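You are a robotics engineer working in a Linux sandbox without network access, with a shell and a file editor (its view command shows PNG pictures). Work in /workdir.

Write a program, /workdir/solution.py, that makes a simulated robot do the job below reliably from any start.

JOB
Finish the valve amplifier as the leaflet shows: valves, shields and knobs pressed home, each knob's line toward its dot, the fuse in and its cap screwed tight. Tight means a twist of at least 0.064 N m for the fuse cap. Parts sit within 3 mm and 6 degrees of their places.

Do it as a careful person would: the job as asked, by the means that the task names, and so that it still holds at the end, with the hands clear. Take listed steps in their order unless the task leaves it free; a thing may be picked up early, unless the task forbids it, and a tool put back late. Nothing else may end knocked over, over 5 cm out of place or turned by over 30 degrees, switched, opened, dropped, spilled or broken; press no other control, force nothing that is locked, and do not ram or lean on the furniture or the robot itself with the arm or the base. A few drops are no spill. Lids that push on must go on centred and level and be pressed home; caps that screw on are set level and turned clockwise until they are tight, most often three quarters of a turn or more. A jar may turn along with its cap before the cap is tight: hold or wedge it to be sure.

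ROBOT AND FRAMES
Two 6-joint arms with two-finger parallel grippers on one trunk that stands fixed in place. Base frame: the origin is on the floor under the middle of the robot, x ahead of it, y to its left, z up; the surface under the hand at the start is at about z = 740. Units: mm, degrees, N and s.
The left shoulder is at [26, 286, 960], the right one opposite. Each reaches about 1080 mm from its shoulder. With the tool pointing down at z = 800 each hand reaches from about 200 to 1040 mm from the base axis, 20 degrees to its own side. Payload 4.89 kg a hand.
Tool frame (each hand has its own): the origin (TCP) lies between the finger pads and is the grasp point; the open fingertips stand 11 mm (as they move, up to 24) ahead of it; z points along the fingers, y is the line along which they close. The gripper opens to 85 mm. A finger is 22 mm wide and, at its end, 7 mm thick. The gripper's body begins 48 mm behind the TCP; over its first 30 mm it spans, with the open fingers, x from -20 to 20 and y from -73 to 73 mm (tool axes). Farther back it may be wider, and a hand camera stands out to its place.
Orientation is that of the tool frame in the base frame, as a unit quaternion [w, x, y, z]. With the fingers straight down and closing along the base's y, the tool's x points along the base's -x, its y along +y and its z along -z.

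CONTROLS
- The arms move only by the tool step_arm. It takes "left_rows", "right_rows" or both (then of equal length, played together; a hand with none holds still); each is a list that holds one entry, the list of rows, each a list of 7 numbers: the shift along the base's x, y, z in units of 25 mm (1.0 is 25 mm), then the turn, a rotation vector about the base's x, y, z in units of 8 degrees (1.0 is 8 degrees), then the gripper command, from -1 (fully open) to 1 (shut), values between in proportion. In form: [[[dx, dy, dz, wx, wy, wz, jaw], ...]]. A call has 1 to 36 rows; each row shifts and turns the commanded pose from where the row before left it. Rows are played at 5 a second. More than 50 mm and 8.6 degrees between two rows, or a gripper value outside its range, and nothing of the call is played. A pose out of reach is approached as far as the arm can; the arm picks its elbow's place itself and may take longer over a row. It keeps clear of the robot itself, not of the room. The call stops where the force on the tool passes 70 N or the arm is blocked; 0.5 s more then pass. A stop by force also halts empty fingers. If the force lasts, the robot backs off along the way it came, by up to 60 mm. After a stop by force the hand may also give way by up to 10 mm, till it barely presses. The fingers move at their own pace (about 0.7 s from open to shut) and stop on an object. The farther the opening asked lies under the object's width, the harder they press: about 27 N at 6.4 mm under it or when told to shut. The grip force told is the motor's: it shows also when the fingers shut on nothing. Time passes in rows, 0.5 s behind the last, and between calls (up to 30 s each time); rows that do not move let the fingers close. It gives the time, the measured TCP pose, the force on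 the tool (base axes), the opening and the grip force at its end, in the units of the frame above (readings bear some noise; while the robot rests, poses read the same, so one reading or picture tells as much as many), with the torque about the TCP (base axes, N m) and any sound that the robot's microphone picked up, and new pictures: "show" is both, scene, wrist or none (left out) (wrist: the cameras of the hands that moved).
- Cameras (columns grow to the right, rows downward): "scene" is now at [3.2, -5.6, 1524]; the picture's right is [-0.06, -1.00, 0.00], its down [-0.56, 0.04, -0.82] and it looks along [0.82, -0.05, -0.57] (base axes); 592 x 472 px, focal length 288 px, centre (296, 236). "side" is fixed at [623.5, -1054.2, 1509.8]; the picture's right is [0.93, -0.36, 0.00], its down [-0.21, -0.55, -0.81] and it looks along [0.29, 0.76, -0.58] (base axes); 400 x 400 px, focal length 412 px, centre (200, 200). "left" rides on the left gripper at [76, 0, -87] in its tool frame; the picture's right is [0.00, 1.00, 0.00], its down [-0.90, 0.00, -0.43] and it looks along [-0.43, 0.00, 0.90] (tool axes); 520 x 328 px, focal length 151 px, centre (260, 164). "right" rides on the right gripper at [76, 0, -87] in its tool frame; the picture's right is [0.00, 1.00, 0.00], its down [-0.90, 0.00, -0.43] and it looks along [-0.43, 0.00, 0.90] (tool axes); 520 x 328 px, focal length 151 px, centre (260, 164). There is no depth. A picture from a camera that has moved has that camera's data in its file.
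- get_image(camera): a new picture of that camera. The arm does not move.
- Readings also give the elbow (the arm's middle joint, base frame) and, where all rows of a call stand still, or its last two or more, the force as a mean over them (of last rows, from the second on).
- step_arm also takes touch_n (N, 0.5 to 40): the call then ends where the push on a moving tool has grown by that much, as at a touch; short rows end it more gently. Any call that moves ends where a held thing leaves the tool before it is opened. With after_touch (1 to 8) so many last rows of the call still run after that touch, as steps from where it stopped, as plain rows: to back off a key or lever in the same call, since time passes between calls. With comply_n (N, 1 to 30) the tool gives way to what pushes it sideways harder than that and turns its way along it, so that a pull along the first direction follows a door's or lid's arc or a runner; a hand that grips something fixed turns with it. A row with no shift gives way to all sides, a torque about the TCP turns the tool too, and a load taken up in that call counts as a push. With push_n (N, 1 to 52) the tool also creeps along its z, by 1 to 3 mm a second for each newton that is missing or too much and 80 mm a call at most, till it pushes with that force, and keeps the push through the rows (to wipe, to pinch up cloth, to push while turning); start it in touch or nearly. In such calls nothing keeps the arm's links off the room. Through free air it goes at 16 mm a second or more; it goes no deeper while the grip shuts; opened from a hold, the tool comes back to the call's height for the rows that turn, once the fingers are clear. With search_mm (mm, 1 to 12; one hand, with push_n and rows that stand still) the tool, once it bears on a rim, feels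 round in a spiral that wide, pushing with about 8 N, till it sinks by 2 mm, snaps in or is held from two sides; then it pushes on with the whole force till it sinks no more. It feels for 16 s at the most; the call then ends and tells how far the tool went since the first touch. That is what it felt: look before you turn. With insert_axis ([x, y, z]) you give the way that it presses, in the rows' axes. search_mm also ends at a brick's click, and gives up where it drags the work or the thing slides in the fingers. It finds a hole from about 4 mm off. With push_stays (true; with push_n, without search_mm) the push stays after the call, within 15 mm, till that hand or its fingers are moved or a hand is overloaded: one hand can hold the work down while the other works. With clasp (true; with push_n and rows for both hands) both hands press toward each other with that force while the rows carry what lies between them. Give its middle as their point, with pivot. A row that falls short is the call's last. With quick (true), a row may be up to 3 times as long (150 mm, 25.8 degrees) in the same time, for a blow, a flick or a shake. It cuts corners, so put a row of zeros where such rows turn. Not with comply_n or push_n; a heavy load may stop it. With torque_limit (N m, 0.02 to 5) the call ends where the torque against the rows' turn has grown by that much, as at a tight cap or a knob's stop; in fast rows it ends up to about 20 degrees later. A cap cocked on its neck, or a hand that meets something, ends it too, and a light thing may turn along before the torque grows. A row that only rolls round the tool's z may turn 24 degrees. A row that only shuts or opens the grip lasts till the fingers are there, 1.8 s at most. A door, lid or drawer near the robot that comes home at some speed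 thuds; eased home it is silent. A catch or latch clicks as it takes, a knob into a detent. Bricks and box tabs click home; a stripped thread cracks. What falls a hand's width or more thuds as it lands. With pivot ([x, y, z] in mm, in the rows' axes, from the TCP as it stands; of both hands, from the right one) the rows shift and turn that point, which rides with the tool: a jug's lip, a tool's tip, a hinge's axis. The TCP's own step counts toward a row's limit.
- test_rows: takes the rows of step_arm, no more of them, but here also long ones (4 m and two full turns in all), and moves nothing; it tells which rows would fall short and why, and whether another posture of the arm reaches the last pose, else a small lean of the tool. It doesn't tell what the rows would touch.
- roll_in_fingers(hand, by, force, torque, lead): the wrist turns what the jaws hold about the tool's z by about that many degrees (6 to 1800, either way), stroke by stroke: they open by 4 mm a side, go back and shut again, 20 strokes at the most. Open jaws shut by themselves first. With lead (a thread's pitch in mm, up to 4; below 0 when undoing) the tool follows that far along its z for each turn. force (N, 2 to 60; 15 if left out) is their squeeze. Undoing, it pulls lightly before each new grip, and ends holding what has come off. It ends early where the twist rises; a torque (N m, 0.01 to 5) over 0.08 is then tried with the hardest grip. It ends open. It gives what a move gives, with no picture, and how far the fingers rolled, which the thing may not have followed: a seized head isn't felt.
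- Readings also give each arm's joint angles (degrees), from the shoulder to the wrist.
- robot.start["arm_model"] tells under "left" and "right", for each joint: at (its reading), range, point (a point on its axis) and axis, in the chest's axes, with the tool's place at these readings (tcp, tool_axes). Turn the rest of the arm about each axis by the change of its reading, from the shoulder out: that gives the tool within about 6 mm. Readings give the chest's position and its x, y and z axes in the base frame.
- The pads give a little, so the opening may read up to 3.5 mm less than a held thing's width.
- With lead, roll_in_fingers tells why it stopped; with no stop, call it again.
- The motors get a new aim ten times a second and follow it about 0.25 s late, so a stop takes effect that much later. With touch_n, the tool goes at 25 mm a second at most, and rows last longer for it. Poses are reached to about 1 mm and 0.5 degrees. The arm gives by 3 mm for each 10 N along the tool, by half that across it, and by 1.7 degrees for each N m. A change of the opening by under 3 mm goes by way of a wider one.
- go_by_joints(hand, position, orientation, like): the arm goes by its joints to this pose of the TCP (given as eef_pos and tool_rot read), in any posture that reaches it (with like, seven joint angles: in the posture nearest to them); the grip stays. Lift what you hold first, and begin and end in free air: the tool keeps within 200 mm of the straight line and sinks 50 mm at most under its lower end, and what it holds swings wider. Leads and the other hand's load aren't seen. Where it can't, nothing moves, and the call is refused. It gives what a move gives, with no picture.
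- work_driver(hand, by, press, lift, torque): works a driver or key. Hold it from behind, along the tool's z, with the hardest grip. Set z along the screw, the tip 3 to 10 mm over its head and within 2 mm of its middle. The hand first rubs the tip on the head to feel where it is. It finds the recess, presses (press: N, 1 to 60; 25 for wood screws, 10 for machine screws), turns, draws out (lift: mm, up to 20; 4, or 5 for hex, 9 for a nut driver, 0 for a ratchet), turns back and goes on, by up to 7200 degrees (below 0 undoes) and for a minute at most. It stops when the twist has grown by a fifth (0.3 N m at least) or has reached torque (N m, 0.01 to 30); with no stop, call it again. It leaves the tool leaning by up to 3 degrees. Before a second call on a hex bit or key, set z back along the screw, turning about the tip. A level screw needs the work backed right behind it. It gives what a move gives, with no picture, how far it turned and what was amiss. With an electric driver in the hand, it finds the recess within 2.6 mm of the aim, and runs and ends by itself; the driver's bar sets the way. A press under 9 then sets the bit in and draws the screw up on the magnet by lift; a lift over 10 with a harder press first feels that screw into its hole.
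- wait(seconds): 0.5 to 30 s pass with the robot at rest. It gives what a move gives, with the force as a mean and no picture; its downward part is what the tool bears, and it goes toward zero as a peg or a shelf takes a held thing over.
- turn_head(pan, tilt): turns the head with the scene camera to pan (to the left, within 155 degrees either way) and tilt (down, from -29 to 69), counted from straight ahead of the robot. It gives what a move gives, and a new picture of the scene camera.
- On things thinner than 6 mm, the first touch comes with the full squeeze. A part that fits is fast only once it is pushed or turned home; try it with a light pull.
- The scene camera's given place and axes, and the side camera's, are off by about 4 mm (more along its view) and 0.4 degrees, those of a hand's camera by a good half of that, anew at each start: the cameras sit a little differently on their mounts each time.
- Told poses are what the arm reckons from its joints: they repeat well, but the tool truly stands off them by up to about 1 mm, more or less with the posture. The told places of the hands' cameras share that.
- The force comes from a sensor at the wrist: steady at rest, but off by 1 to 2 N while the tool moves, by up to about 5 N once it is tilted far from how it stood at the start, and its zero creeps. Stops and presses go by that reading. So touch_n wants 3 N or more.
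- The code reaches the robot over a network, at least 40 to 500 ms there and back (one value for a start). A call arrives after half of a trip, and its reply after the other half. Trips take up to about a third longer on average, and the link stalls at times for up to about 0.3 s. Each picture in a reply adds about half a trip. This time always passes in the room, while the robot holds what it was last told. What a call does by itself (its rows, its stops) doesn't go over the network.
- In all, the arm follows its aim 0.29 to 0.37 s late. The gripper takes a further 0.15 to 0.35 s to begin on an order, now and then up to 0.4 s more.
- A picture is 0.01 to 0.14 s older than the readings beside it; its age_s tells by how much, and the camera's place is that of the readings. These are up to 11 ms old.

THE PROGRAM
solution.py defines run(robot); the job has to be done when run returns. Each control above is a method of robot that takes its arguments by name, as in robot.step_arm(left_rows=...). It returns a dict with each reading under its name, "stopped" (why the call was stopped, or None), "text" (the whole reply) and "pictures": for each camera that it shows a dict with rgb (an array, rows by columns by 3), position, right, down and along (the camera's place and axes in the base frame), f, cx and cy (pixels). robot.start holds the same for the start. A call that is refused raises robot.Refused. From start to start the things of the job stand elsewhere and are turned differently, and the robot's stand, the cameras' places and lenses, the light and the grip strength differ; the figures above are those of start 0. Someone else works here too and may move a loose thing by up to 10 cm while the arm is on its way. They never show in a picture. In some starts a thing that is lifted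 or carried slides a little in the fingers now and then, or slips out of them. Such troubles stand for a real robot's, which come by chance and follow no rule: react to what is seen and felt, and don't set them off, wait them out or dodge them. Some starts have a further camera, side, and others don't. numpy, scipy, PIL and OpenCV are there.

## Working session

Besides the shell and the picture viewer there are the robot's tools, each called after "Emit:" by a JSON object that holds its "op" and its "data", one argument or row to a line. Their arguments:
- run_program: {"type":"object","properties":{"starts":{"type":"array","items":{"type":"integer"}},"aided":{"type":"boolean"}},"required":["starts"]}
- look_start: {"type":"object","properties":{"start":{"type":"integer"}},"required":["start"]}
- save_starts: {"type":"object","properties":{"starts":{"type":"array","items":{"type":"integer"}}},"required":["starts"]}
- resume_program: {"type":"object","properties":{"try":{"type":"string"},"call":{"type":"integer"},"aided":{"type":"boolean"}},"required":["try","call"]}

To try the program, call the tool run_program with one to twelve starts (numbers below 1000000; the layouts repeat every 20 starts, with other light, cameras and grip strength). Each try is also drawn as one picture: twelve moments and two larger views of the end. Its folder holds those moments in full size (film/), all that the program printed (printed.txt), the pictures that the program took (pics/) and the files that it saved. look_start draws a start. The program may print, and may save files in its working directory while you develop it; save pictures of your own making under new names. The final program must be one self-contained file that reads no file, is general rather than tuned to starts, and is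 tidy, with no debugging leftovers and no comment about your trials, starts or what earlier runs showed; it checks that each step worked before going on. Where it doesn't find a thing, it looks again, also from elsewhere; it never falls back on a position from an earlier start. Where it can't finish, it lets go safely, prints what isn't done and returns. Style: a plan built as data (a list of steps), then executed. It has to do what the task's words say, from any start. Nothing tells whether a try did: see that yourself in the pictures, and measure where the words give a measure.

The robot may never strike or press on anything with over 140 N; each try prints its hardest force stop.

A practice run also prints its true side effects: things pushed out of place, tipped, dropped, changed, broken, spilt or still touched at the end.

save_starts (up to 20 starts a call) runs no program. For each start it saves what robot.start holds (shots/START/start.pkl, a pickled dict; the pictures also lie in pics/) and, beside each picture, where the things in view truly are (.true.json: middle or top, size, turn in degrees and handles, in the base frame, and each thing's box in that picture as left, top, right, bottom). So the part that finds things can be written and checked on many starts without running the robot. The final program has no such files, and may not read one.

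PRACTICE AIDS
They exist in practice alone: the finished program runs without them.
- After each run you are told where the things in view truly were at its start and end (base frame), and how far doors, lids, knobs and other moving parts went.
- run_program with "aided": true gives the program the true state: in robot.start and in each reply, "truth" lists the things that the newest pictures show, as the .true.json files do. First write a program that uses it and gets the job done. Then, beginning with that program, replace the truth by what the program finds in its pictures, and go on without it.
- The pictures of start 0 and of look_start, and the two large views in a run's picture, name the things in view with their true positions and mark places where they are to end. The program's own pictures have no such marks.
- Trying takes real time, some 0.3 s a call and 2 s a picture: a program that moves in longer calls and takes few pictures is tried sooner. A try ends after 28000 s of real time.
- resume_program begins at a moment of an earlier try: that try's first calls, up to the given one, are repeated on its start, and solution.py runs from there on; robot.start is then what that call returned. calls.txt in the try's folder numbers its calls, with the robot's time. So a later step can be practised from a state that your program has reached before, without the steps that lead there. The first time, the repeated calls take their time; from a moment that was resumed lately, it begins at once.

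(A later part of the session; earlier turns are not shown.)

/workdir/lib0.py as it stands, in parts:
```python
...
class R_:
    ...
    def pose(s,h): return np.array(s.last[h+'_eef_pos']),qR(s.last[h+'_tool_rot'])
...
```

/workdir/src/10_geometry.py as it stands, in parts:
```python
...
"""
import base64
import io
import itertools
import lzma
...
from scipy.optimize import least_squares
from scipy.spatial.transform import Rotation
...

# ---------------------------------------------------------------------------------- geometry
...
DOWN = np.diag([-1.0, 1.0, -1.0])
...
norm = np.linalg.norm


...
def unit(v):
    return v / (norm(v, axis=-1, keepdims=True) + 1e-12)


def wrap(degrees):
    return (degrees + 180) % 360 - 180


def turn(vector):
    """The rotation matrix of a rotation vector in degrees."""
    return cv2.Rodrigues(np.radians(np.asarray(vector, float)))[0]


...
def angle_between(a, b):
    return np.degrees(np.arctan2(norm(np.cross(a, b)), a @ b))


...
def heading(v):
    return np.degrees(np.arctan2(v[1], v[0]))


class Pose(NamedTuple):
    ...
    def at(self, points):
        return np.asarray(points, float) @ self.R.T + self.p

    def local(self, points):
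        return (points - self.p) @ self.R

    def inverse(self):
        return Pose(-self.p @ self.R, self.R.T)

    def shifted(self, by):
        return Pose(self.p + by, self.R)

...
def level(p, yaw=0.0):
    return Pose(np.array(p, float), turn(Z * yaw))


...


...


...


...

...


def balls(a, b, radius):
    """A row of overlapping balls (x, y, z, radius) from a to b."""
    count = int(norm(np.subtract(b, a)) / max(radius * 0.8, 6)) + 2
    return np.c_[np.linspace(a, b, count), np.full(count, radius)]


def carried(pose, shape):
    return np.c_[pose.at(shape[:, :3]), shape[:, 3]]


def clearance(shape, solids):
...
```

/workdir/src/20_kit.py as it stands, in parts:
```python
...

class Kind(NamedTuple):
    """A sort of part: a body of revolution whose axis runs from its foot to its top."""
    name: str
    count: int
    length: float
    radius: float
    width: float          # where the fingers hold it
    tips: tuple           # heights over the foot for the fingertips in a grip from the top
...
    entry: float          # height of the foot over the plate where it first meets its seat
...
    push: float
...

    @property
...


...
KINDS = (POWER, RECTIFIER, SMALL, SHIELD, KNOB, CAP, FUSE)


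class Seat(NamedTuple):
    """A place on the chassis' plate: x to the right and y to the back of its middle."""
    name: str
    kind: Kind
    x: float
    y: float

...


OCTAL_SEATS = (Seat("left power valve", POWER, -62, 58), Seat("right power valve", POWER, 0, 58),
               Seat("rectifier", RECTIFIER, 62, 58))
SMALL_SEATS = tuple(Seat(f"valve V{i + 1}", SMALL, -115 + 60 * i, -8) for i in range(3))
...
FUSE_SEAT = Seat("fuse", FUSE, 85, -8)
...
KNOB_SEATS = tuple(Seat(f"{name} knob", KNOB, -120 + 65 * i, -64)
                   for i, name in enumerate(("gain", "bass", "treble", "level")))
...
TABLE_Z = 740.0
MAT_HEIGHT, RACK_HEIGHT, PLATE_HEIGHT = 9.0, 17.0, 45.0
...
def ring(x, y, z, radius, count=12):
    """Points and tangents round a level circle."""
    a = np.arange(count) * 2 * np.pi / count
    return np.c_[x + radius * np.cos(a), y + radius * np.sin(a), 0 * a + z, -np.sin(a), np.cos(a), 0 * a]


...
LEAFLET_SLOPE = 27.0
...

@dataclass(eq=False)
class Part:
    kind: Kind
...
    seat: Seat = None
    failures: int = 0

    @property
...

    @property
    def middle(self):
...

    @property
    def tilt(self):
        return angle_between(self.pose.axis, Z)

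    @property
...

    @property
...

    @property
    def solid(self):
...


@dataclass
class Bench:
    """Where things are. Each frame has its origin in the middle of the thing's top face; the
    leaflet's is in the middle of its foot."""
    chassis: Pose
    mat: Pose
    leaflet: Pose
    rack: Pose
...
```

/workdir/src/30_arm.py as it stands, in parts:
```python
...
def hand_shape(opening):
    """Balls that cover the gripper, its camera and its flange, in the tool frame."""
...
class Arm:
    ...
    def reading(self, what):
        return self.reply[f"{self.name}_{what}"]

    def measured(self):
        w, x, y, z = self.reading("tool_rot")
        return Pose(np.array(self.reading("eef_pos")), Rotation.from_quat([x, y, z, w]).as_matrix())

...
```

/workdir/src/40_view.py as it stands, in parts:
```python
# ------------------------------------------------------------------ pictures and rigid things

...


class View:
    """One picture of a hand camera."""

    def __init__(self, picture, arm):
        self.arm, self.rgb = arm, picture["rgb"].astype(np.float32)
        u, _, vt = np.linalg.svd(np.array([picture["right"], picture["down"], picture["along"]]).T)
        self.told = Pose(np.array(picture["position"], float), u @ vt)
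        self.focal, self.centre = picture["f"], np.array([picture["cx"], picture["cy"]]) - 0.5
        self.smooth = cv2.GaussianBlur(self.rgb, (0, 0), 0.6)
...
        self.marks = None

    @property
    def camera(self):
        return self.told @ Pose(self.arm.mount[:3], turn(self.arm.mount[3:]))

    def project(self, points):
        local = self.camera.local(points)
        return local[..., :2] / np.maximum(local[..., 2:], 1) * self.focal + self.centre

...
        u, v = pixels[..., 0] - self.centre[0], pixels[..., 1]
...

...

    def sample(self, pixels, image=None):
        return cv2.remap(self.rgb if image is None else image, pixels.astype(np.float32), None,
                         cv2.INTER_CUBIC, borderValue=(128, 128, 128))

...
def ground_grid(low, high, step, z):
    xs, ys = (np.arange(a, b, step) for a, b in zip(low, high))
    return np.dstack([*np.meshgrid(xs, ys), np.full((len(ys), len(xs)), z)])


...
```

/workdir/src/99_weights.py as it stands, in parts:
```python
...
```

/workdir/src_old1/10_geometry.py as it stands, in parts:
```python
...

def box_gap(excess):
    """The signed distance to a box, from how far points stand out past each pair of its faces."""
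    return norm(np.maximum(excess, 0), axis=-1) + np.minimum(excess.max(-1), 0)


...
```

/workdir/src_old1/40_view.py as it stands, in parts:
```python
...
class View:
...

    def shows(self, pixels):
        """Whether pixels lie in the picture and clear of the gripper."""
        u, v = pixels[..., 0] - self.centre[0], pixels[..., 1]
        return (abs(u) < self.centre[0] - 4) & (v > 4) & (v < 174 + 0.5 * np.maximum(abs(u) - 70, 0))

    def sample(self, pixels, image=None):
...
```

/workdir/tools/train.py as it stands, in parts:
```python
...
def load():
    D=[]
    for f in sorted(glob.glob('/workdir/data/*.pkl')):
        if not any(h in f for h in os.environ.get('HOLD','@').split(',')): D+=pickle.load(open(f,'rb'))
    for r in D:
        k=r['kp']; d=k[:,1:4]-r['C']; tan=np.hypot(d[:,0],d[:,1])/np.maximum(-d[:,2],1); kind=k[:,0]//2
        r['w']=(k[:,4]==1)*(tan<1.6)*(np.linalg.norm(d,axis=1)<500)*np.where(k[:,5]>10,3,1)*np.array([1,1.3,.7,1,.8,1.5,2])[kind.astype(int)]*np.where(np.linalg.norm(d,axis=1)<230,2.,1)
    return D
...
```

View /workdir/v/a.png

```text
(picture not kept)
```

```bash
cd /workdir && cp -r src src_old1 && python3 - <<'E'
s=open('src/10_geometry.py').read()
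a=s.index('def box_gap(')
s=s[:a]+'''def lying(foot, top):
    """The pose at foot whose z points to top and whose y is level."""
    axis = top - foot
    return Pose(foot, turn(Z * heading(axis)) @ turn(Y * angle_between(axis, Z)))


def box(frame, low, high, rounding=0.0):
    """A solid as a row of numbers: its axes, middle and half sizes, and a radius added round its z."""
    low, high = np.array(low, float), np.array(high, float)
    return np.r_[frame.R.T.ravel(), frame.at((low + high) / 2) @ frame.R, (high - low) / 2, rounding]


def rod(frame, length, radius):
    return box(frame, (0, 0, 0), (0, 0, length), radius)


def gaps(points, solids):
    """The signed distance of each point to each solid."""
    def corner(a, b):
        return np.sqrt(np.maximum(a, 0) ** 2 + np.maximum(b, 0) ** 2) + np.minimum(np.maximum(a, b), 0)

    points, solids = np.asarray(points, np.float32), np.asarray(solids, np.float32).reshape(-1, 16).T
    x, y, z = (abs(points @ solids[3 * k:3 * k + 3] - solids[9 + k]) - solids[12 + k] for k in range(3))
    return corner(corner(x, y) - solids[15], z)


def balls(a, b, radius):
    """A row of overlapping balls (x, y, z, radius) from a to b."""
    count = int(norm(np.subtract(b, a)) / max(radius * 0.8, 6)) + 2
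    return np.c_[np.linspace(a, b, count), np.full(count, radius)]


def carried(pose, shape):
    return np.c_[pose.at(shape[:, :3]), shape[:, 3]]


def clearance(shape, solids):
    """How far a set of balls keeps from the solids."""
    shape = shape[shape[:, 2] - shape[:, 3] < SKY_Z]
    return float((gaps(shape[:, :3], solids) - shape[:, 3:]).min(initial=99.0))
'''
s=s.replace("norm = np.linalg.norm\n","SKY_Z = 1060.0        # nothing on the bench stands this high\nnorm = np.linalg.norm\n")
open('src/10_geometry.py','w').write(s)

s=open('src/20_kit.py').read()
a=s.index('class Kind('); b=s.index('class Seat(')
s=s[:a]+'''class Kind(NamedTuple):
    """A sort of part: a body of revolution whose axis runs from its foot to its top."""
    name: str
    count: int
    length: float
    radius: float
    width: float          # where the fingers hold it
    tips: tuple           # heights over the foot for the fingertips in a grip from the top
    waists: tuple         # ... and in a grip from the side
    entry: float          # height of the foot over the plate where it first meets its seat
    home: float           # ... and where it is pressed home
    push: float
    snaps: bool = True
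    sunk: float = 0.0     # how deep it stands in the rack

    @property
    def shape(self):
        """Balls that cover it."""
        r = min(self.radius, self.length / 2)
        rims = np.vstack([ring(0, 0, z, self.radius, 8)[:, :3] for z in (0, self.length)])
        return np.vstack([balls(Z * r, Z * (self.length - r), r), np.c_[rims, np.zeros(len(rims))]])


POWER = Kind("power valve", 2, 100, 16, 30, (44, 60), (40, 56), 11.5, 0, 26)
RECTIFIER = Kind("rectifier valve", 1, 80, 16, 30, (38, 50), (34, 44), 11.5, 0, 26)
SMALL = Kind("small valve", 3, 58.5, 10.5, 21, (28, 35), (22, 28), 18, 0.5, 22, sunk=7)
SHIELD = Kind("valve shield", 3, 63.5, 14.5, 28.5, (30, 42), (22, 32), 58, 3.3, 18)
KNOB = Kind("control knob", 4, 19, 13, 21, (5.5, 8), (3.5,), 14, 2, 18)
CAP = Kind("fuse cap", 1, 25, 11.5, 23, (8, 12), (5,), 31.5, 15, 8, snaps=False)
FUSE = Kind("fuse", 1, 32, 3.2, 6.4, (25,), (7,), 23, -0.5, 8, snaps=False, sunk=13)
KINDS = (POWER, RECTIFIER, SMALL, SHIELD, KNOB, CAP, FUSE)


'''+s[b:]
a=s.index('@dataclass(eq=False)')
s=s[:a]+'''@dataclass(eq=False)
class Part:
    kind: Kind
    pose: Pose            # origin at the foot, z toward the top; a knob's line points along y
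    seat: Seat = None
    failures: int = 0

    @property
    def ends(self):
        return self.pose.at([0 * Z, Z * self.kind.length])

    @property
    def middle(self):
        return self.ends.mean(0)

    @property
    def tilt(self):
        return angle_between(self.pose.axis, Z)

    @property
    def upright(self):
        return self.tilt < 0.5

    @property
    def summit(self):
        """The height of its highest point."""
        return self.ends[:, 2].max() + self.kind.radius * np.sin(np.radians(self.tilt))

    @property
    def solid(self):
        return rod(self.pose, self.kind.length, self.kind.radius)


@dataclass
class Bench:
    """Where things are. Each frame has its origin in the middle of the thing's top face; the
    leaflet's is in the middle of its foot."""
    chassis: Pose
    mat: Pose
    leaflet: Pose
    rack: Pose
    parts: list = field(default_factory=list)

    def slabs(self):
        """Table, mat, rack and chassis, each as its frame and half its length and width."""
        return ((self.mat.shifted(-Z * MAT_HEIGHT), 2000, 2000), (self.mat, 400, 165), (self.rack, 55, 115),
                (self.chassis, 165, 95))

    def floors(self):
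        """The surfaces that parts rest on; fingers may come close to these."""
        return np.array([box(frame, (-x, -y, -300), (x, y, 0)) for frame, x, y in self.slabs()])

    def floor_z(self, point):
        return max(frame.p[2] for frame, *half in self.slabs() if (abs(frame.local(point)[:2]) <= half).all())

    def rest_z(self, kind, point):
        """The height of the foot of a part that stands at a point."""
        floor = self.floor_z(point)
        return floor - kind.sunk * (floor == self.rack.p[2])

    def obstacles(self, without=None, seat=None):
        """All that the arm must keep well off, but for one part and one seat's own fittings."""
        sheet = self.leaflet @ Pose(np.zeros(3), turn(-X * LEAFLET_SLOPE))
        solids = [box(frame, (-x, -y, -300), (x, y, -4)) for frame, x, y in self.slabs()[2:]]
        solids += [box(sheet, (-215, -5, 0), (215, 8, 302)),
                   box(self.leaflet, (-215, 0, 0), (215, 195, 4)),
                   box(self.leaflet, (-215, 60, 0), (215, 195, 120)),
                   box(self.chassis, (-162, 27, 0), (-101, 89, 57)),
                   box(self.chassis, (101, 27, 0), (162, 89, 57))]
        fittings = ((OCTAL_SEATS, 11.5, 18), (SMALL_SEATS, 18, 14), ((FUSE_SEAT,), 23, 9), (KNOB_SEATS, 14, 5))
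        solids += [rod(self.chassis @ level((s.x, s.y, 0)), height, radius)
                   for seats, height, radius in fittings for s in seats if not s.shares(seat)]
        return np.array(solids + [part.solid for part in self.parts
                                  if part is not without and not (part.seat and part.seat.shares(seat))])

    def seat_pose(self, seat):
        return self.chassis @ level((seat.x, seat.y, seat.kind.home))

    def place_chassis(self, pose):
        """Notes where the chassis is, with all that has been fitted to it."""
        for part in self.parts:
            if part.seat:
                part.pose = pose @ self.chassis.inverse() @ part.pose
        self.chassis = pose

    def loose(self, kind=None):
        return [part for part in self.parts if part.seat is None and kind in (None, part.kind)]

    def fitted(self, seat):
        return next((part for part in self.parts if part.seat == seat), None)


'''
s=s.replace('''    x: float
    y: float

''','''    x: float
    y: float

    def shares(self, other):
        return other is not None and (self.x, self.y) == (other.x, other.y)

''')
open('src/20_kit.py','w').write(s)
E
cat > src/45_network.py <<'E'
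# ------------------------------------------------------------------------- the part detector

PIXEL = 1.15          # mm per pixel of the detector's picture
LAYERS = {"a1": (9, 14, 24), "a2": (9, 24, 24), "b1": (9, 24, 32), "b2": (9, 32, 32), "c1": (9, 32, 40),
          "c2": (9, 40, 40), "c3": (9, 40, 40), "u1": (1, 40, 128), "d": (9, 32, 32), "u2": (1, 32, 96),
          "e": (9, 24, 24), "out": (1, 24, 14)}


@lru_cache(None)
def weights():
    """Each layer's kernel and bias, unpacked from WEIGHTS."""
    data, layers = io.BytesIO(lzma.decompress(base64.b85decode("".join(WEIGHTS.split())))), {}
    for name, shape in LAYERS.items():
        scale, bias = np.frombuffer(data.read(4 * shape[2]), np.float16).astype(np.float32).reshape(2, -1)
        layers[name] = np.frombuffer(data.read(int(np.prod(shape))), np.int8).reshape(shape) * scale, bias
    return layers


def layer(name, x, spacing=1):
    """A linear 1 x 1 convolution, or a rectified 3 x 3 one with its taps that far apart."""
    kernel, bias = weights()[name]
    if len(kernel) == 1:
        return x @ kernel[0] + bias
    rows, columns = x.shape[:2]
    x = np.pad(x, ((spacing, spacing), (spacing, spacing), (0, 0)))
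    total = np.tile(bias, (rows, columns, 1))
    for tap, (i, j) in zip(kernel, itertools.product((0, spacing, 2 * spacing), repeat=2)):
        total += x[i:i + rows, j:j + columns] @ tap
    return np.maximum(total, 0)


def end_maps(rgb, slopes):
    """How likely a part's end is at each place of a picture seen from above, at half its resolution:
    rows by columns by kind by (foot, top). slopes gives the line of sight at each place."""
    def blocks(x):
        return x.reshape(len(x) // 2, 2, -1, 2, x.shape[2]).swapaxes(1, 2)

    def spread(x):
        return x.reshape(*x.shape[:2], 2, 2, -1).swapaxes(1, 2).reshape(2 * len(x), 2 * x.shape[1], -1)

    x = blocks((np.clip(rgb / 255, 0, 1) - 0.45) * 3)
    a = layer("a2", layer("a1", np.dstack([x.reshape(*x.shape[:2], -1), slopes]).astype(np.float32)))
    b = layer("b2", layer("b1", blocks(a).max((2, 3))))
    c = layer("c1", blocks(b).max((2, 3)))
    c = c + layer("c2", c, 2)
    c = c + layer("c3", c, 4)
    b = layer("d", b + spread(layer("u1", c)))
    a = layer("e", a + spread(layer("u2", b)))
    return expit(layer("out", a)).reshape(*a.shape[:2], len(KINDS), 2)


class Marks(NamedTuple):
    """Lines of sight to ends of parts, with the view each is from and how well it suits each kind."""
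    view: np.ndarray
    end: np.ndarray
    origin: np.ndarray
    ray: np.ndarray
    scores: np.ndarray

    def where(self, chosen):
        return Marks(*(column[chosen] for column in self))

    def offsets(self, ends):
        """The vector from each line to its own end of a part, given as (foot, top)."""
        v = ends[..., self.end, :] - self.origin
        return v - (v * self.ray).sum(-1, keepdims=True) * self.ray

    def support(self, kind, ends, spread=2.5):
        """How much each mark speaks for a part with these ends."""
        return self.scores[:, KINDS.index(kind)] * np.exp(-0.5 * (self.offsets(ends) ** 2).sum(-1) / spread ** 2)


def detect(view, z):
    """The marks in a view, which is first redrawn as seen from above on the plane at height z."""
    eye = view.camera.p
    reach = SLANT * (eye[2] - z)
    cells = ground_grid(eye[:2] - reach, eye[:2] + reach, 8, z)
    cells = cells[view.shows(view.project(cells), 60)]
    low = cells[:, :2].min(0) - 12
    size = np.ceil((cells[:, :2].max(0) + 12 - low) / (8 * PIXEL)) * 8 * PIXEL
    grid = ground_grid(low, low + size - PIXEL / 2, PIXEL, z)
    sights = grid[::2, ::2] + (PIXEL / 2, PIXEL / 2, 0) - eye
    maps = end_maps(view.sample(view.project(grid)), sights[..., :2] / (eye[2] - z))
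    found = []
    for end in (0, 1):
        total = maps[..., end].sum(2)
        peaks = (total > 0.12) & (total == cv2.dilate(total, np.ones((5, 5))))
        for i, j in np.argwhere(peaks[2:-2, 2:-2]):
            near = np.s_[i:i + 5, j:j + 5]
            weight = np.maximum(total[near] - 0.3 * total[i + 2, j + 2], 0)
            found.append((end, *unit(np.tensordot(weight, sights[near])), *maps[i + 2, j + 2, :, end]))
    found = np.reshape(found, (-1, 4 + len(KINDS)))
    end, scores = found[:, 0].astype(int), found[:, 4:]
    scores[end == 1, :2] = scores[end == 1, :2].sum(1, keepdims=True)      # both octal valves have the same top
    return Marks(np.full(len(end), id(view)), end, np.tile(eye, (len(end), 1)), found[:, 1:4], scores)


E
cat > src/48_parts.py <<'E'
# ------------------------------------------------------------------- parts from several views


def crossings(marks):
    """The points where lines of sight from different views meet."""
    i, j = np.nonzero(marks.view[:, None] < marks.view)
    normal = np.cross(marks.ray[i], marks.ray[j])
    sine, apart = norm(normal, axis=1), marks.origin[j] - marks.origin[i]
    along = (np.cross(apart, marks.ray[j]) * normal).sum(1) / (sine ** 2 + 1e-9)
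    points = marks.origin[i] + along[:, None] * marks.ray[i]
    points = points[(sine > 0.15) & (abs((apart * unit(normal)).sum(1)) < 4) & (abs(points[:, 2] - TABLE_Z - 80) < 95)]
    return points[np.unique(points // 3, axis=0, return_index=True)[1]]


def guesses(bench, kind, marks):
    """Pairs (foot, top) where parts of a kind might be."""
    marks = marks.where(marks.scores[:, KINDS.index(kind)] > 0.12)
    found = [part.ends for part in bench.parts if part.kind is kind]
    tops = marks.where(marks.end == 1)
    for z in {bench.rest_z(kind, frame.p) for frame, _, _ in bench.slabs()} | {f.p[2] for f, _, _ in bench.slabs()}:
        points = tops.origin + tops.ray * ((z + kind.length - tops.origin[:, 2]) / tops.ray[:, 2])[:, None]
        found += [(top - Z * kind.length, top) for top in points if bench.rest_z(kind, top) == z]
    feet, tops = crossings(marks.where(marks.end == 0)), crossings(tops)
    fitting = abs(norm(feet[:, None] - tops, axis=2) - kind.length) < 3 + 0.08 * kind.length
    found += [(feet[i], tops[j]) for i, j in np.argwhere(fitting)]
    return np.reshape(found, (-1, 2, 3))


def fit_part(bench, kind, ends, marks):
    """The part that best meets the marks near two ends. One that stands is put upright on its floor."""
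    def weighted(ends):
        support = marks.support(kind, ends, 3.5)
        near = marks.where(support > 0.02)
        return near, support[support > 0.02, None] * (200 / norm(near.origin - ends.mean(0), axis=1, keepdims=True)) ** 1.5

    def free(state):
        now = state.reshape(2, 3)
        return np.r_[(near.offsets(now) * weight).ravel(), 2 * (norm(now[1] - now[0]) - kind.length),
                     0.05 * (now - ends).ravel()]

    def standing(xy):
        return np.r_[xy, floor] + [0 * Z, Z * kind.length]

    for _ in range(2):
        near, weight = weighted(ends)
        ends = least_squares(free, ends.ravel(), loss="soft_l1", f_scale=0.7).x.reshape(2, 3)
    axis, floor = unit(ends[1] - ends[0]), bench.rest_z(kind, ends[0])
    if angle_between(axis, Z) < 5 + 220 / kind.length and abs(ends[1, 2] - kind.length - floor) < 5:
        xy = least_squares(lambda xy: (near.offsets(standing(xy)) * weight * (1 + near.end[:, None])).ravel(),
                           ends[1, :2], loss="soft_l1", f_scale=0.7).x
        return Part(kind, level(standing(xy)[0]))
    return Part(kind, lying(*(ends.mean(0) + np.outer((-0.5, 0.5), axis * kind.length))))


def sightings(bench, part, views):
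    """How many times an end of a part should show in the views."""
    solids = bench.obstacles(part, part.seat)[1:]
    solids = solids[gaps(part.middle, solids) > 0]
    probes = part.pose.at([Z * min(12, part.kind.length / 2), Z * part.kind.length])
    return sum(view.sees(probe, solids) for view in views for probe in probes)


def find_parts(bench, views):
    """The loose parts that the views show, the best supported first."""
    marks = Marks(*map(np.concatenate, zip(*(view.marks for view in views))))
    unused = np.ones(len(marks.end))
    for part in bench.parts:
        if part.seat:
            unused[norm(marks.offsets(part.ends), axis=1) < 5] = 0
    options = [(kind, ends) for kind in KINDS for ends in guesses(bench, kind, marks)]
    support = np.reshape([marks.support(kind, ends) for kind, ends in options], (len(options), len(unused)))
    parts = []
    while options and (evidence := support @ unused).max() > 0.7:
        best = evidence.argmax()
        part = fit_part(bench, *options[best], marks.where(unused > 0))
        support[best] = 0
        seen = marks.support(part.kind, part.ends) @ unused
        others = [other.solid for other in parts + [fitted for fitted in bench.parts if fitted.seat]]
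        if (seen > max(0.7, 0.22 * sightings(bench, part, views)) and gaps(part.middle, others).min(initial=9) > 2
                and part.middle[2] > bench.floor_z(part.middle)):
            parts.append(part)
            unused[norm(marks.offsets(part.ends), axis=1) < 6] = 0
    return parts


def line_yaw(knob, views):
    """The yaw of an upright knob, from the dark line on its top."""
    yaws, sideways, outward = np.arange(0, 360.0), np.arange(-1.6, 1.7, 0.2), np.linspace(-3, 3, 9)
    along = np.c_[-np.sin(np.radians(yaws)), np.cos(np.radians(yaws)), 0 * yaws][:, None, None]
    points = knob.ends[1] + along * (5.2 + outward[:, None]) + np.cross(along, Z) * sideways[:, None, None]
    total = np.zeros(len(yaws))
    for view in views:
        light = view.sample(view.project(points.reshape(len(yaws), -1, 3)), view.smooth).mean(2)
        dark = np.maximum(1 - light / np.percentile(light, 70), 0).reshape(points.shape[:3]).mean(2)
        total += (dark * np.exp(-0.5 * (sideways / 3.5) ** 2)).max(1) * (150 / norm(view.camera.p - knob.middle)) ** 2
    weight = np.maximum(total - 0.9 * total.max(), 0) * (abs(wrap(yaws - total.argmax())) < 30)
    return total.argmax() + weight @ wrap(yaws - total.argmax()) / (weight.sum() + 1e-9)


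def update_parts(bench, views, centre, radius):
    """Replaces what is known of the loose parts near a point by what the views show."""
    def inside(part):
        return norm((part.middle - centre)[:2]) < radius

    known, confirmed = bench.loose(), []
    for part in filter(inside, find_parts(bench, views)):
        same = [old for old in known if old.kind is part.kind and norm(old.middle - part.middle) < 20]
        if part.kind is KNOB and part.upright:
            solids = bench.obstacles(*same[:1])
            part.pose = level(part.pose.p, line_yaw(part, [v for v in views if v.sees(part.ends[1], solids)]))
        if same:
            known.remove(same[0])
            same[0].pose, part = part.pose, same[0]
        confirmed.append(part)
    unseen = [part for part in known if not inside(part) or sightings(bench, part, views) < 3]
    parts = [part for part in bench.parts if part.seat] + confirmed + unseen
    bench.parts = [part for i, part in enumerate(parts) if part in confirmed
                   or sum(other.kind is part.kind for other in parts[:i]) < part.kind.count]


E
python3 - <<'E'
import re
s=open('/workdir/src/10_geometry.py').read()
s=s.replace("import base64\n","import base64\nimport io\n").replace("from scipy.spatial.transform import Rotation\n","from scipy.spatial.transform import Rotation\nfrom scipy.special import expit\n")
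open('/workdir/src/10_geometry.py','w').write(s)
s=open('/workdir/src/40_view.py').read()
s=s.replace('''class View:
''','''SLANT = 1.3           # the flattest line of sight that is used, as a tangent from the vertical


class View:
''').replace("rigid things\n\n\nSLANT","rigid things\n\nSLANT")
s=s.replace("        self.marks = None\n","""        hand = hand_shape(round(arm.reading("opening")))
        self.hand = carried(arm.measured(), hand[hand[:, 0] < 35])
        self.marks = None
""")
s=s.replace('''    def shows(self, pixels):
        """Whether pixels lie in the picture and clear of the gripper."""
        u, v = pixels[..., 0] - self.centre[0], pixels[..., 1]
        return (abs(u) < self.centre[0] - 4) & (v > 4) & (v < 174 + 0.5 * np.maximum(abs(u) - 70, 0))
''','''    def shows(self, pixels, past_tips=0):
        """Whether pixels lie in the picture, at most so many rows past the fingertips."""
        u, v = pixels[..., 0] - self.centre[0], pixels[..., 1]
        return (abs(u) < self.centre[0] - 4) & (v > 4) & (v < 174 + past_tips + 0.5 * np.maximum(abs(u) - 70, 0))

    def sees(self, point, solids):
        """Whether the detector has a clear look at a point."""
        eye = self.camera.p
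        sight = point - eye
        if norm(sight[:2]) > -0.95 * SLANT * sight[2] or not self.shows(self.project(point), 50):
            return False
        steps = eye + np.linspace(0.1, 0.97, 60)[:, None] * sight
        return bool(gaps(steps, solids).min() > 0
                    and (norm(steps[:, None] - self.hand[:, :3], axis=2) - self.hand[:, 3]).min() > 3)
''')
open('/workdir/src/40_view.py','w').write(s)
E
cat > tools/pack.py <<'E'
"""python3 tools/pack.py NET.pkl [step] -> src/99_weights.py"""
import sys,pickle,lzma,base64,numpy as np
sys.path.insert(0,'/workdir/tools'); from train import SHAPES
P=pickle.load(open(sys.argv[1],'rb')); q=float(sys.argv[2]) if len(sys.argv)>2 else .2; out=b''
for n in SHAPES:
    w=P[n]; s=np.maximum(np.sqrt((w**2).mean((0,1)))*q*(.3 if n in('a1','out') else 1),abs(w).max((0,1))/126).astype(np.float16)
    out+=s.tobytes()+P[n+'_b'].astype(np.float16).tobytes()+np.round(w/s.astype(np.float32)).astype(np.int8).tobytes()
t=base64.b85encode(lzma.compress(out,filters=[dict(id=lzma.FILTER_LZMA2,preset=9|lzma.PRESET_EXTREME,lc=0,lp=0,pb=0,nice_len=8)])).decode()
open('/workdir/src/99_weights.py','w').write('# The detector\'s weights: for each layer its scales, biases and whole-number kernel, compressed.\nWEIGHTS = """\n'+'\n'.join(t[i:i+118] for i in range(0,len(t),118))+'\n"""\n')
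print(len(t))
E
tail -1 nets/v1.log; python3 tools/pack.py nets/v1.pkl
```

```text
16500 rel 0.362 1165s
65270
```

```bash
cd /workdir && ls -la . src tools nets && tail -5 nets/v1.log
```

```text
.:
total 100
drwxr-xr-x 12 agent agent  4096 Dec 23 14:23 .
drwxr-xr-x 22 root  root   4096 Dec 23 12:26 ..
drwxr-xr-x  2 agent agent  4096 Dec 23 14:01 data
-rw-r--r--  1 agent agent  2504 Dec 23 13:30 dev_collect.py
-rw-r--r--  1 agent agent  1144 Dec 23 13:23 dev_log.py
-rw-r--r--  1 agent agent  2460 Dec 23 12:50 lib0.py
drwxr-xr-x  2 agent agent  4096 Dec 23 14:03 nets
drwxr-xr-x  2 agent agent  4096 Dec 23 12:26 pics
drwxr-xr-x 30 agent agent  4096 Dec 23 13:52 runs
drwxr-xr-x 22 agent agent  4096 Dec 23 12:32 shots
-rw-r--r--  1 agent agent 34037 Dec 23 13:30 solution.py
drwxr-xr-x  2 agent agent  4096 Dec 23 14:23 src
drwxr-xr-x  2 agent agent  4096 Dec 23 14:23 src_old1
drwxr-xr-x  3 agent agent  4096 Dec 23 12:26 start0
drwxr-xr-x  2 agent agent  4096 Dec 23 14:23 tools
drwxr-xr-x  2 agent agent  4096 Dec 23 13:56 v

nets:
total 708
drwxr-xr-x  2 agent agent   4096 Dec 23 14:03 .
drwxr-xr-x 12 agent agent   4096 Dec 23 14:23 ..
-rw-r--r--  1 agent agent 353550 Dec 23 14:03 t.pkl
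-rw-r--r--  1 agent agent   1442 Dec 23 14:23 v1.log
-rw-r--r--  1 agent agent 353550 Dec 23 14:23 v1.pkl

src:
total 132
drwxr-xr-x  2 agent agent  4096 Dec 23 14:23 .
drwxr-xr-x 12 agent agent  4096 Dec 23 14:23 ..
-rw-r--r--  1 agent agent  4081 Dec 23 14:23 10_geometry.py
-rw-r--r--  1 agent agent  8101 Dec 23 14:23 20_kit.py
-rw-r--r--  1 agent agent  6052 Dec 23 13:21 30_arm.py
-rw-r--r--  1 agent agent  6456 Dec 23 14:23 40_view.py
-rw-r--r--  1 agent agent  4514 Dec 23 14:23 45_network.py
-rw-r--r--  1 agent agent  6534 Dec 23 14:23 48_parts.py
-rw-r--r--  1 agent agent  3985 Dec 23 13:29 50_travel.py
-rw-r--r--  1 agent agent  4818 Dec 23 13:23 70_setup.py
-rw-r--r--  1 agent agent 65939 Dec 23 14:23 99_weights.py

tools:
total 96
drwxr-xr-x  2 agent agent 4096 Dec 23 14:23 .
drwxr-xr-x 12 agent agent 4096 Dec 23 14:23 ..
-rw-r--r--  1 agent agent 1014 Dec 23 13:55 base.py
-rw-r--r--  1 agent agent 2383 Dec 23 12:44 cal0.py
-rw-r--r--  1 agent agent 2050 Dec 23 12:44 cal1.py
-rw-r--r--  1 agent agent  501 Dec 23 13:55 cal2.py
-rw-r--r--  1 agent agent  792 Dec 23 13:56 cal3.py
-rw-r--r--  1 agent agent 1180 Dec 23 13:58 cal4.py
-rw-r--r--  1 agent agent  892 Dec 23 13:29 dbg_route.py
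-rw-r--r--  1 agent agent  890 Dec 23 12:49 grip.py
-rw-r--r--  1 agent agent 1117 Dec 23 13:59 lying.py
-rw-r--r--  1 agent agent 1918 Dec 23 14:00 lying2.py
-rw-r--r--  1 agent agent 3948 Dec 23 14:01 mkdata.py
-rw-r--r--  1 agent agent  429 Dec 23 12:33 mont.py
-rw-r--r--  1 agent agent  665 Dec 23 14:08 mosaic.py
-rw-r--r--  1 agent agent  907 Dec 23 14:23 pack.py
-rw-r--r--  1 agent agent  598 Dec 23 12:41 sheet.py
-rw-r--r--  1 agent agent  692 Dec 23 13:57 short.py
-rw-r--r--  1 agent agent  687 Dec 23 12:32 summ.py
-rw-r--r--  1 agent agent  840 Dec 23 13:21 t_ik.py
-rw-r--r--  1 agent agent 8662 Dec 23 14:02 train.py
-rw-r--r--  1 agent agent 2244 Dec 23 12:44 vis0.py
16250 rel 0.366 1148s
16500 rel 0.362 1165s
16750 rel 0.349 1182s
17000 rel 0.365 1200s
17250 rel 0.348 1218s
```

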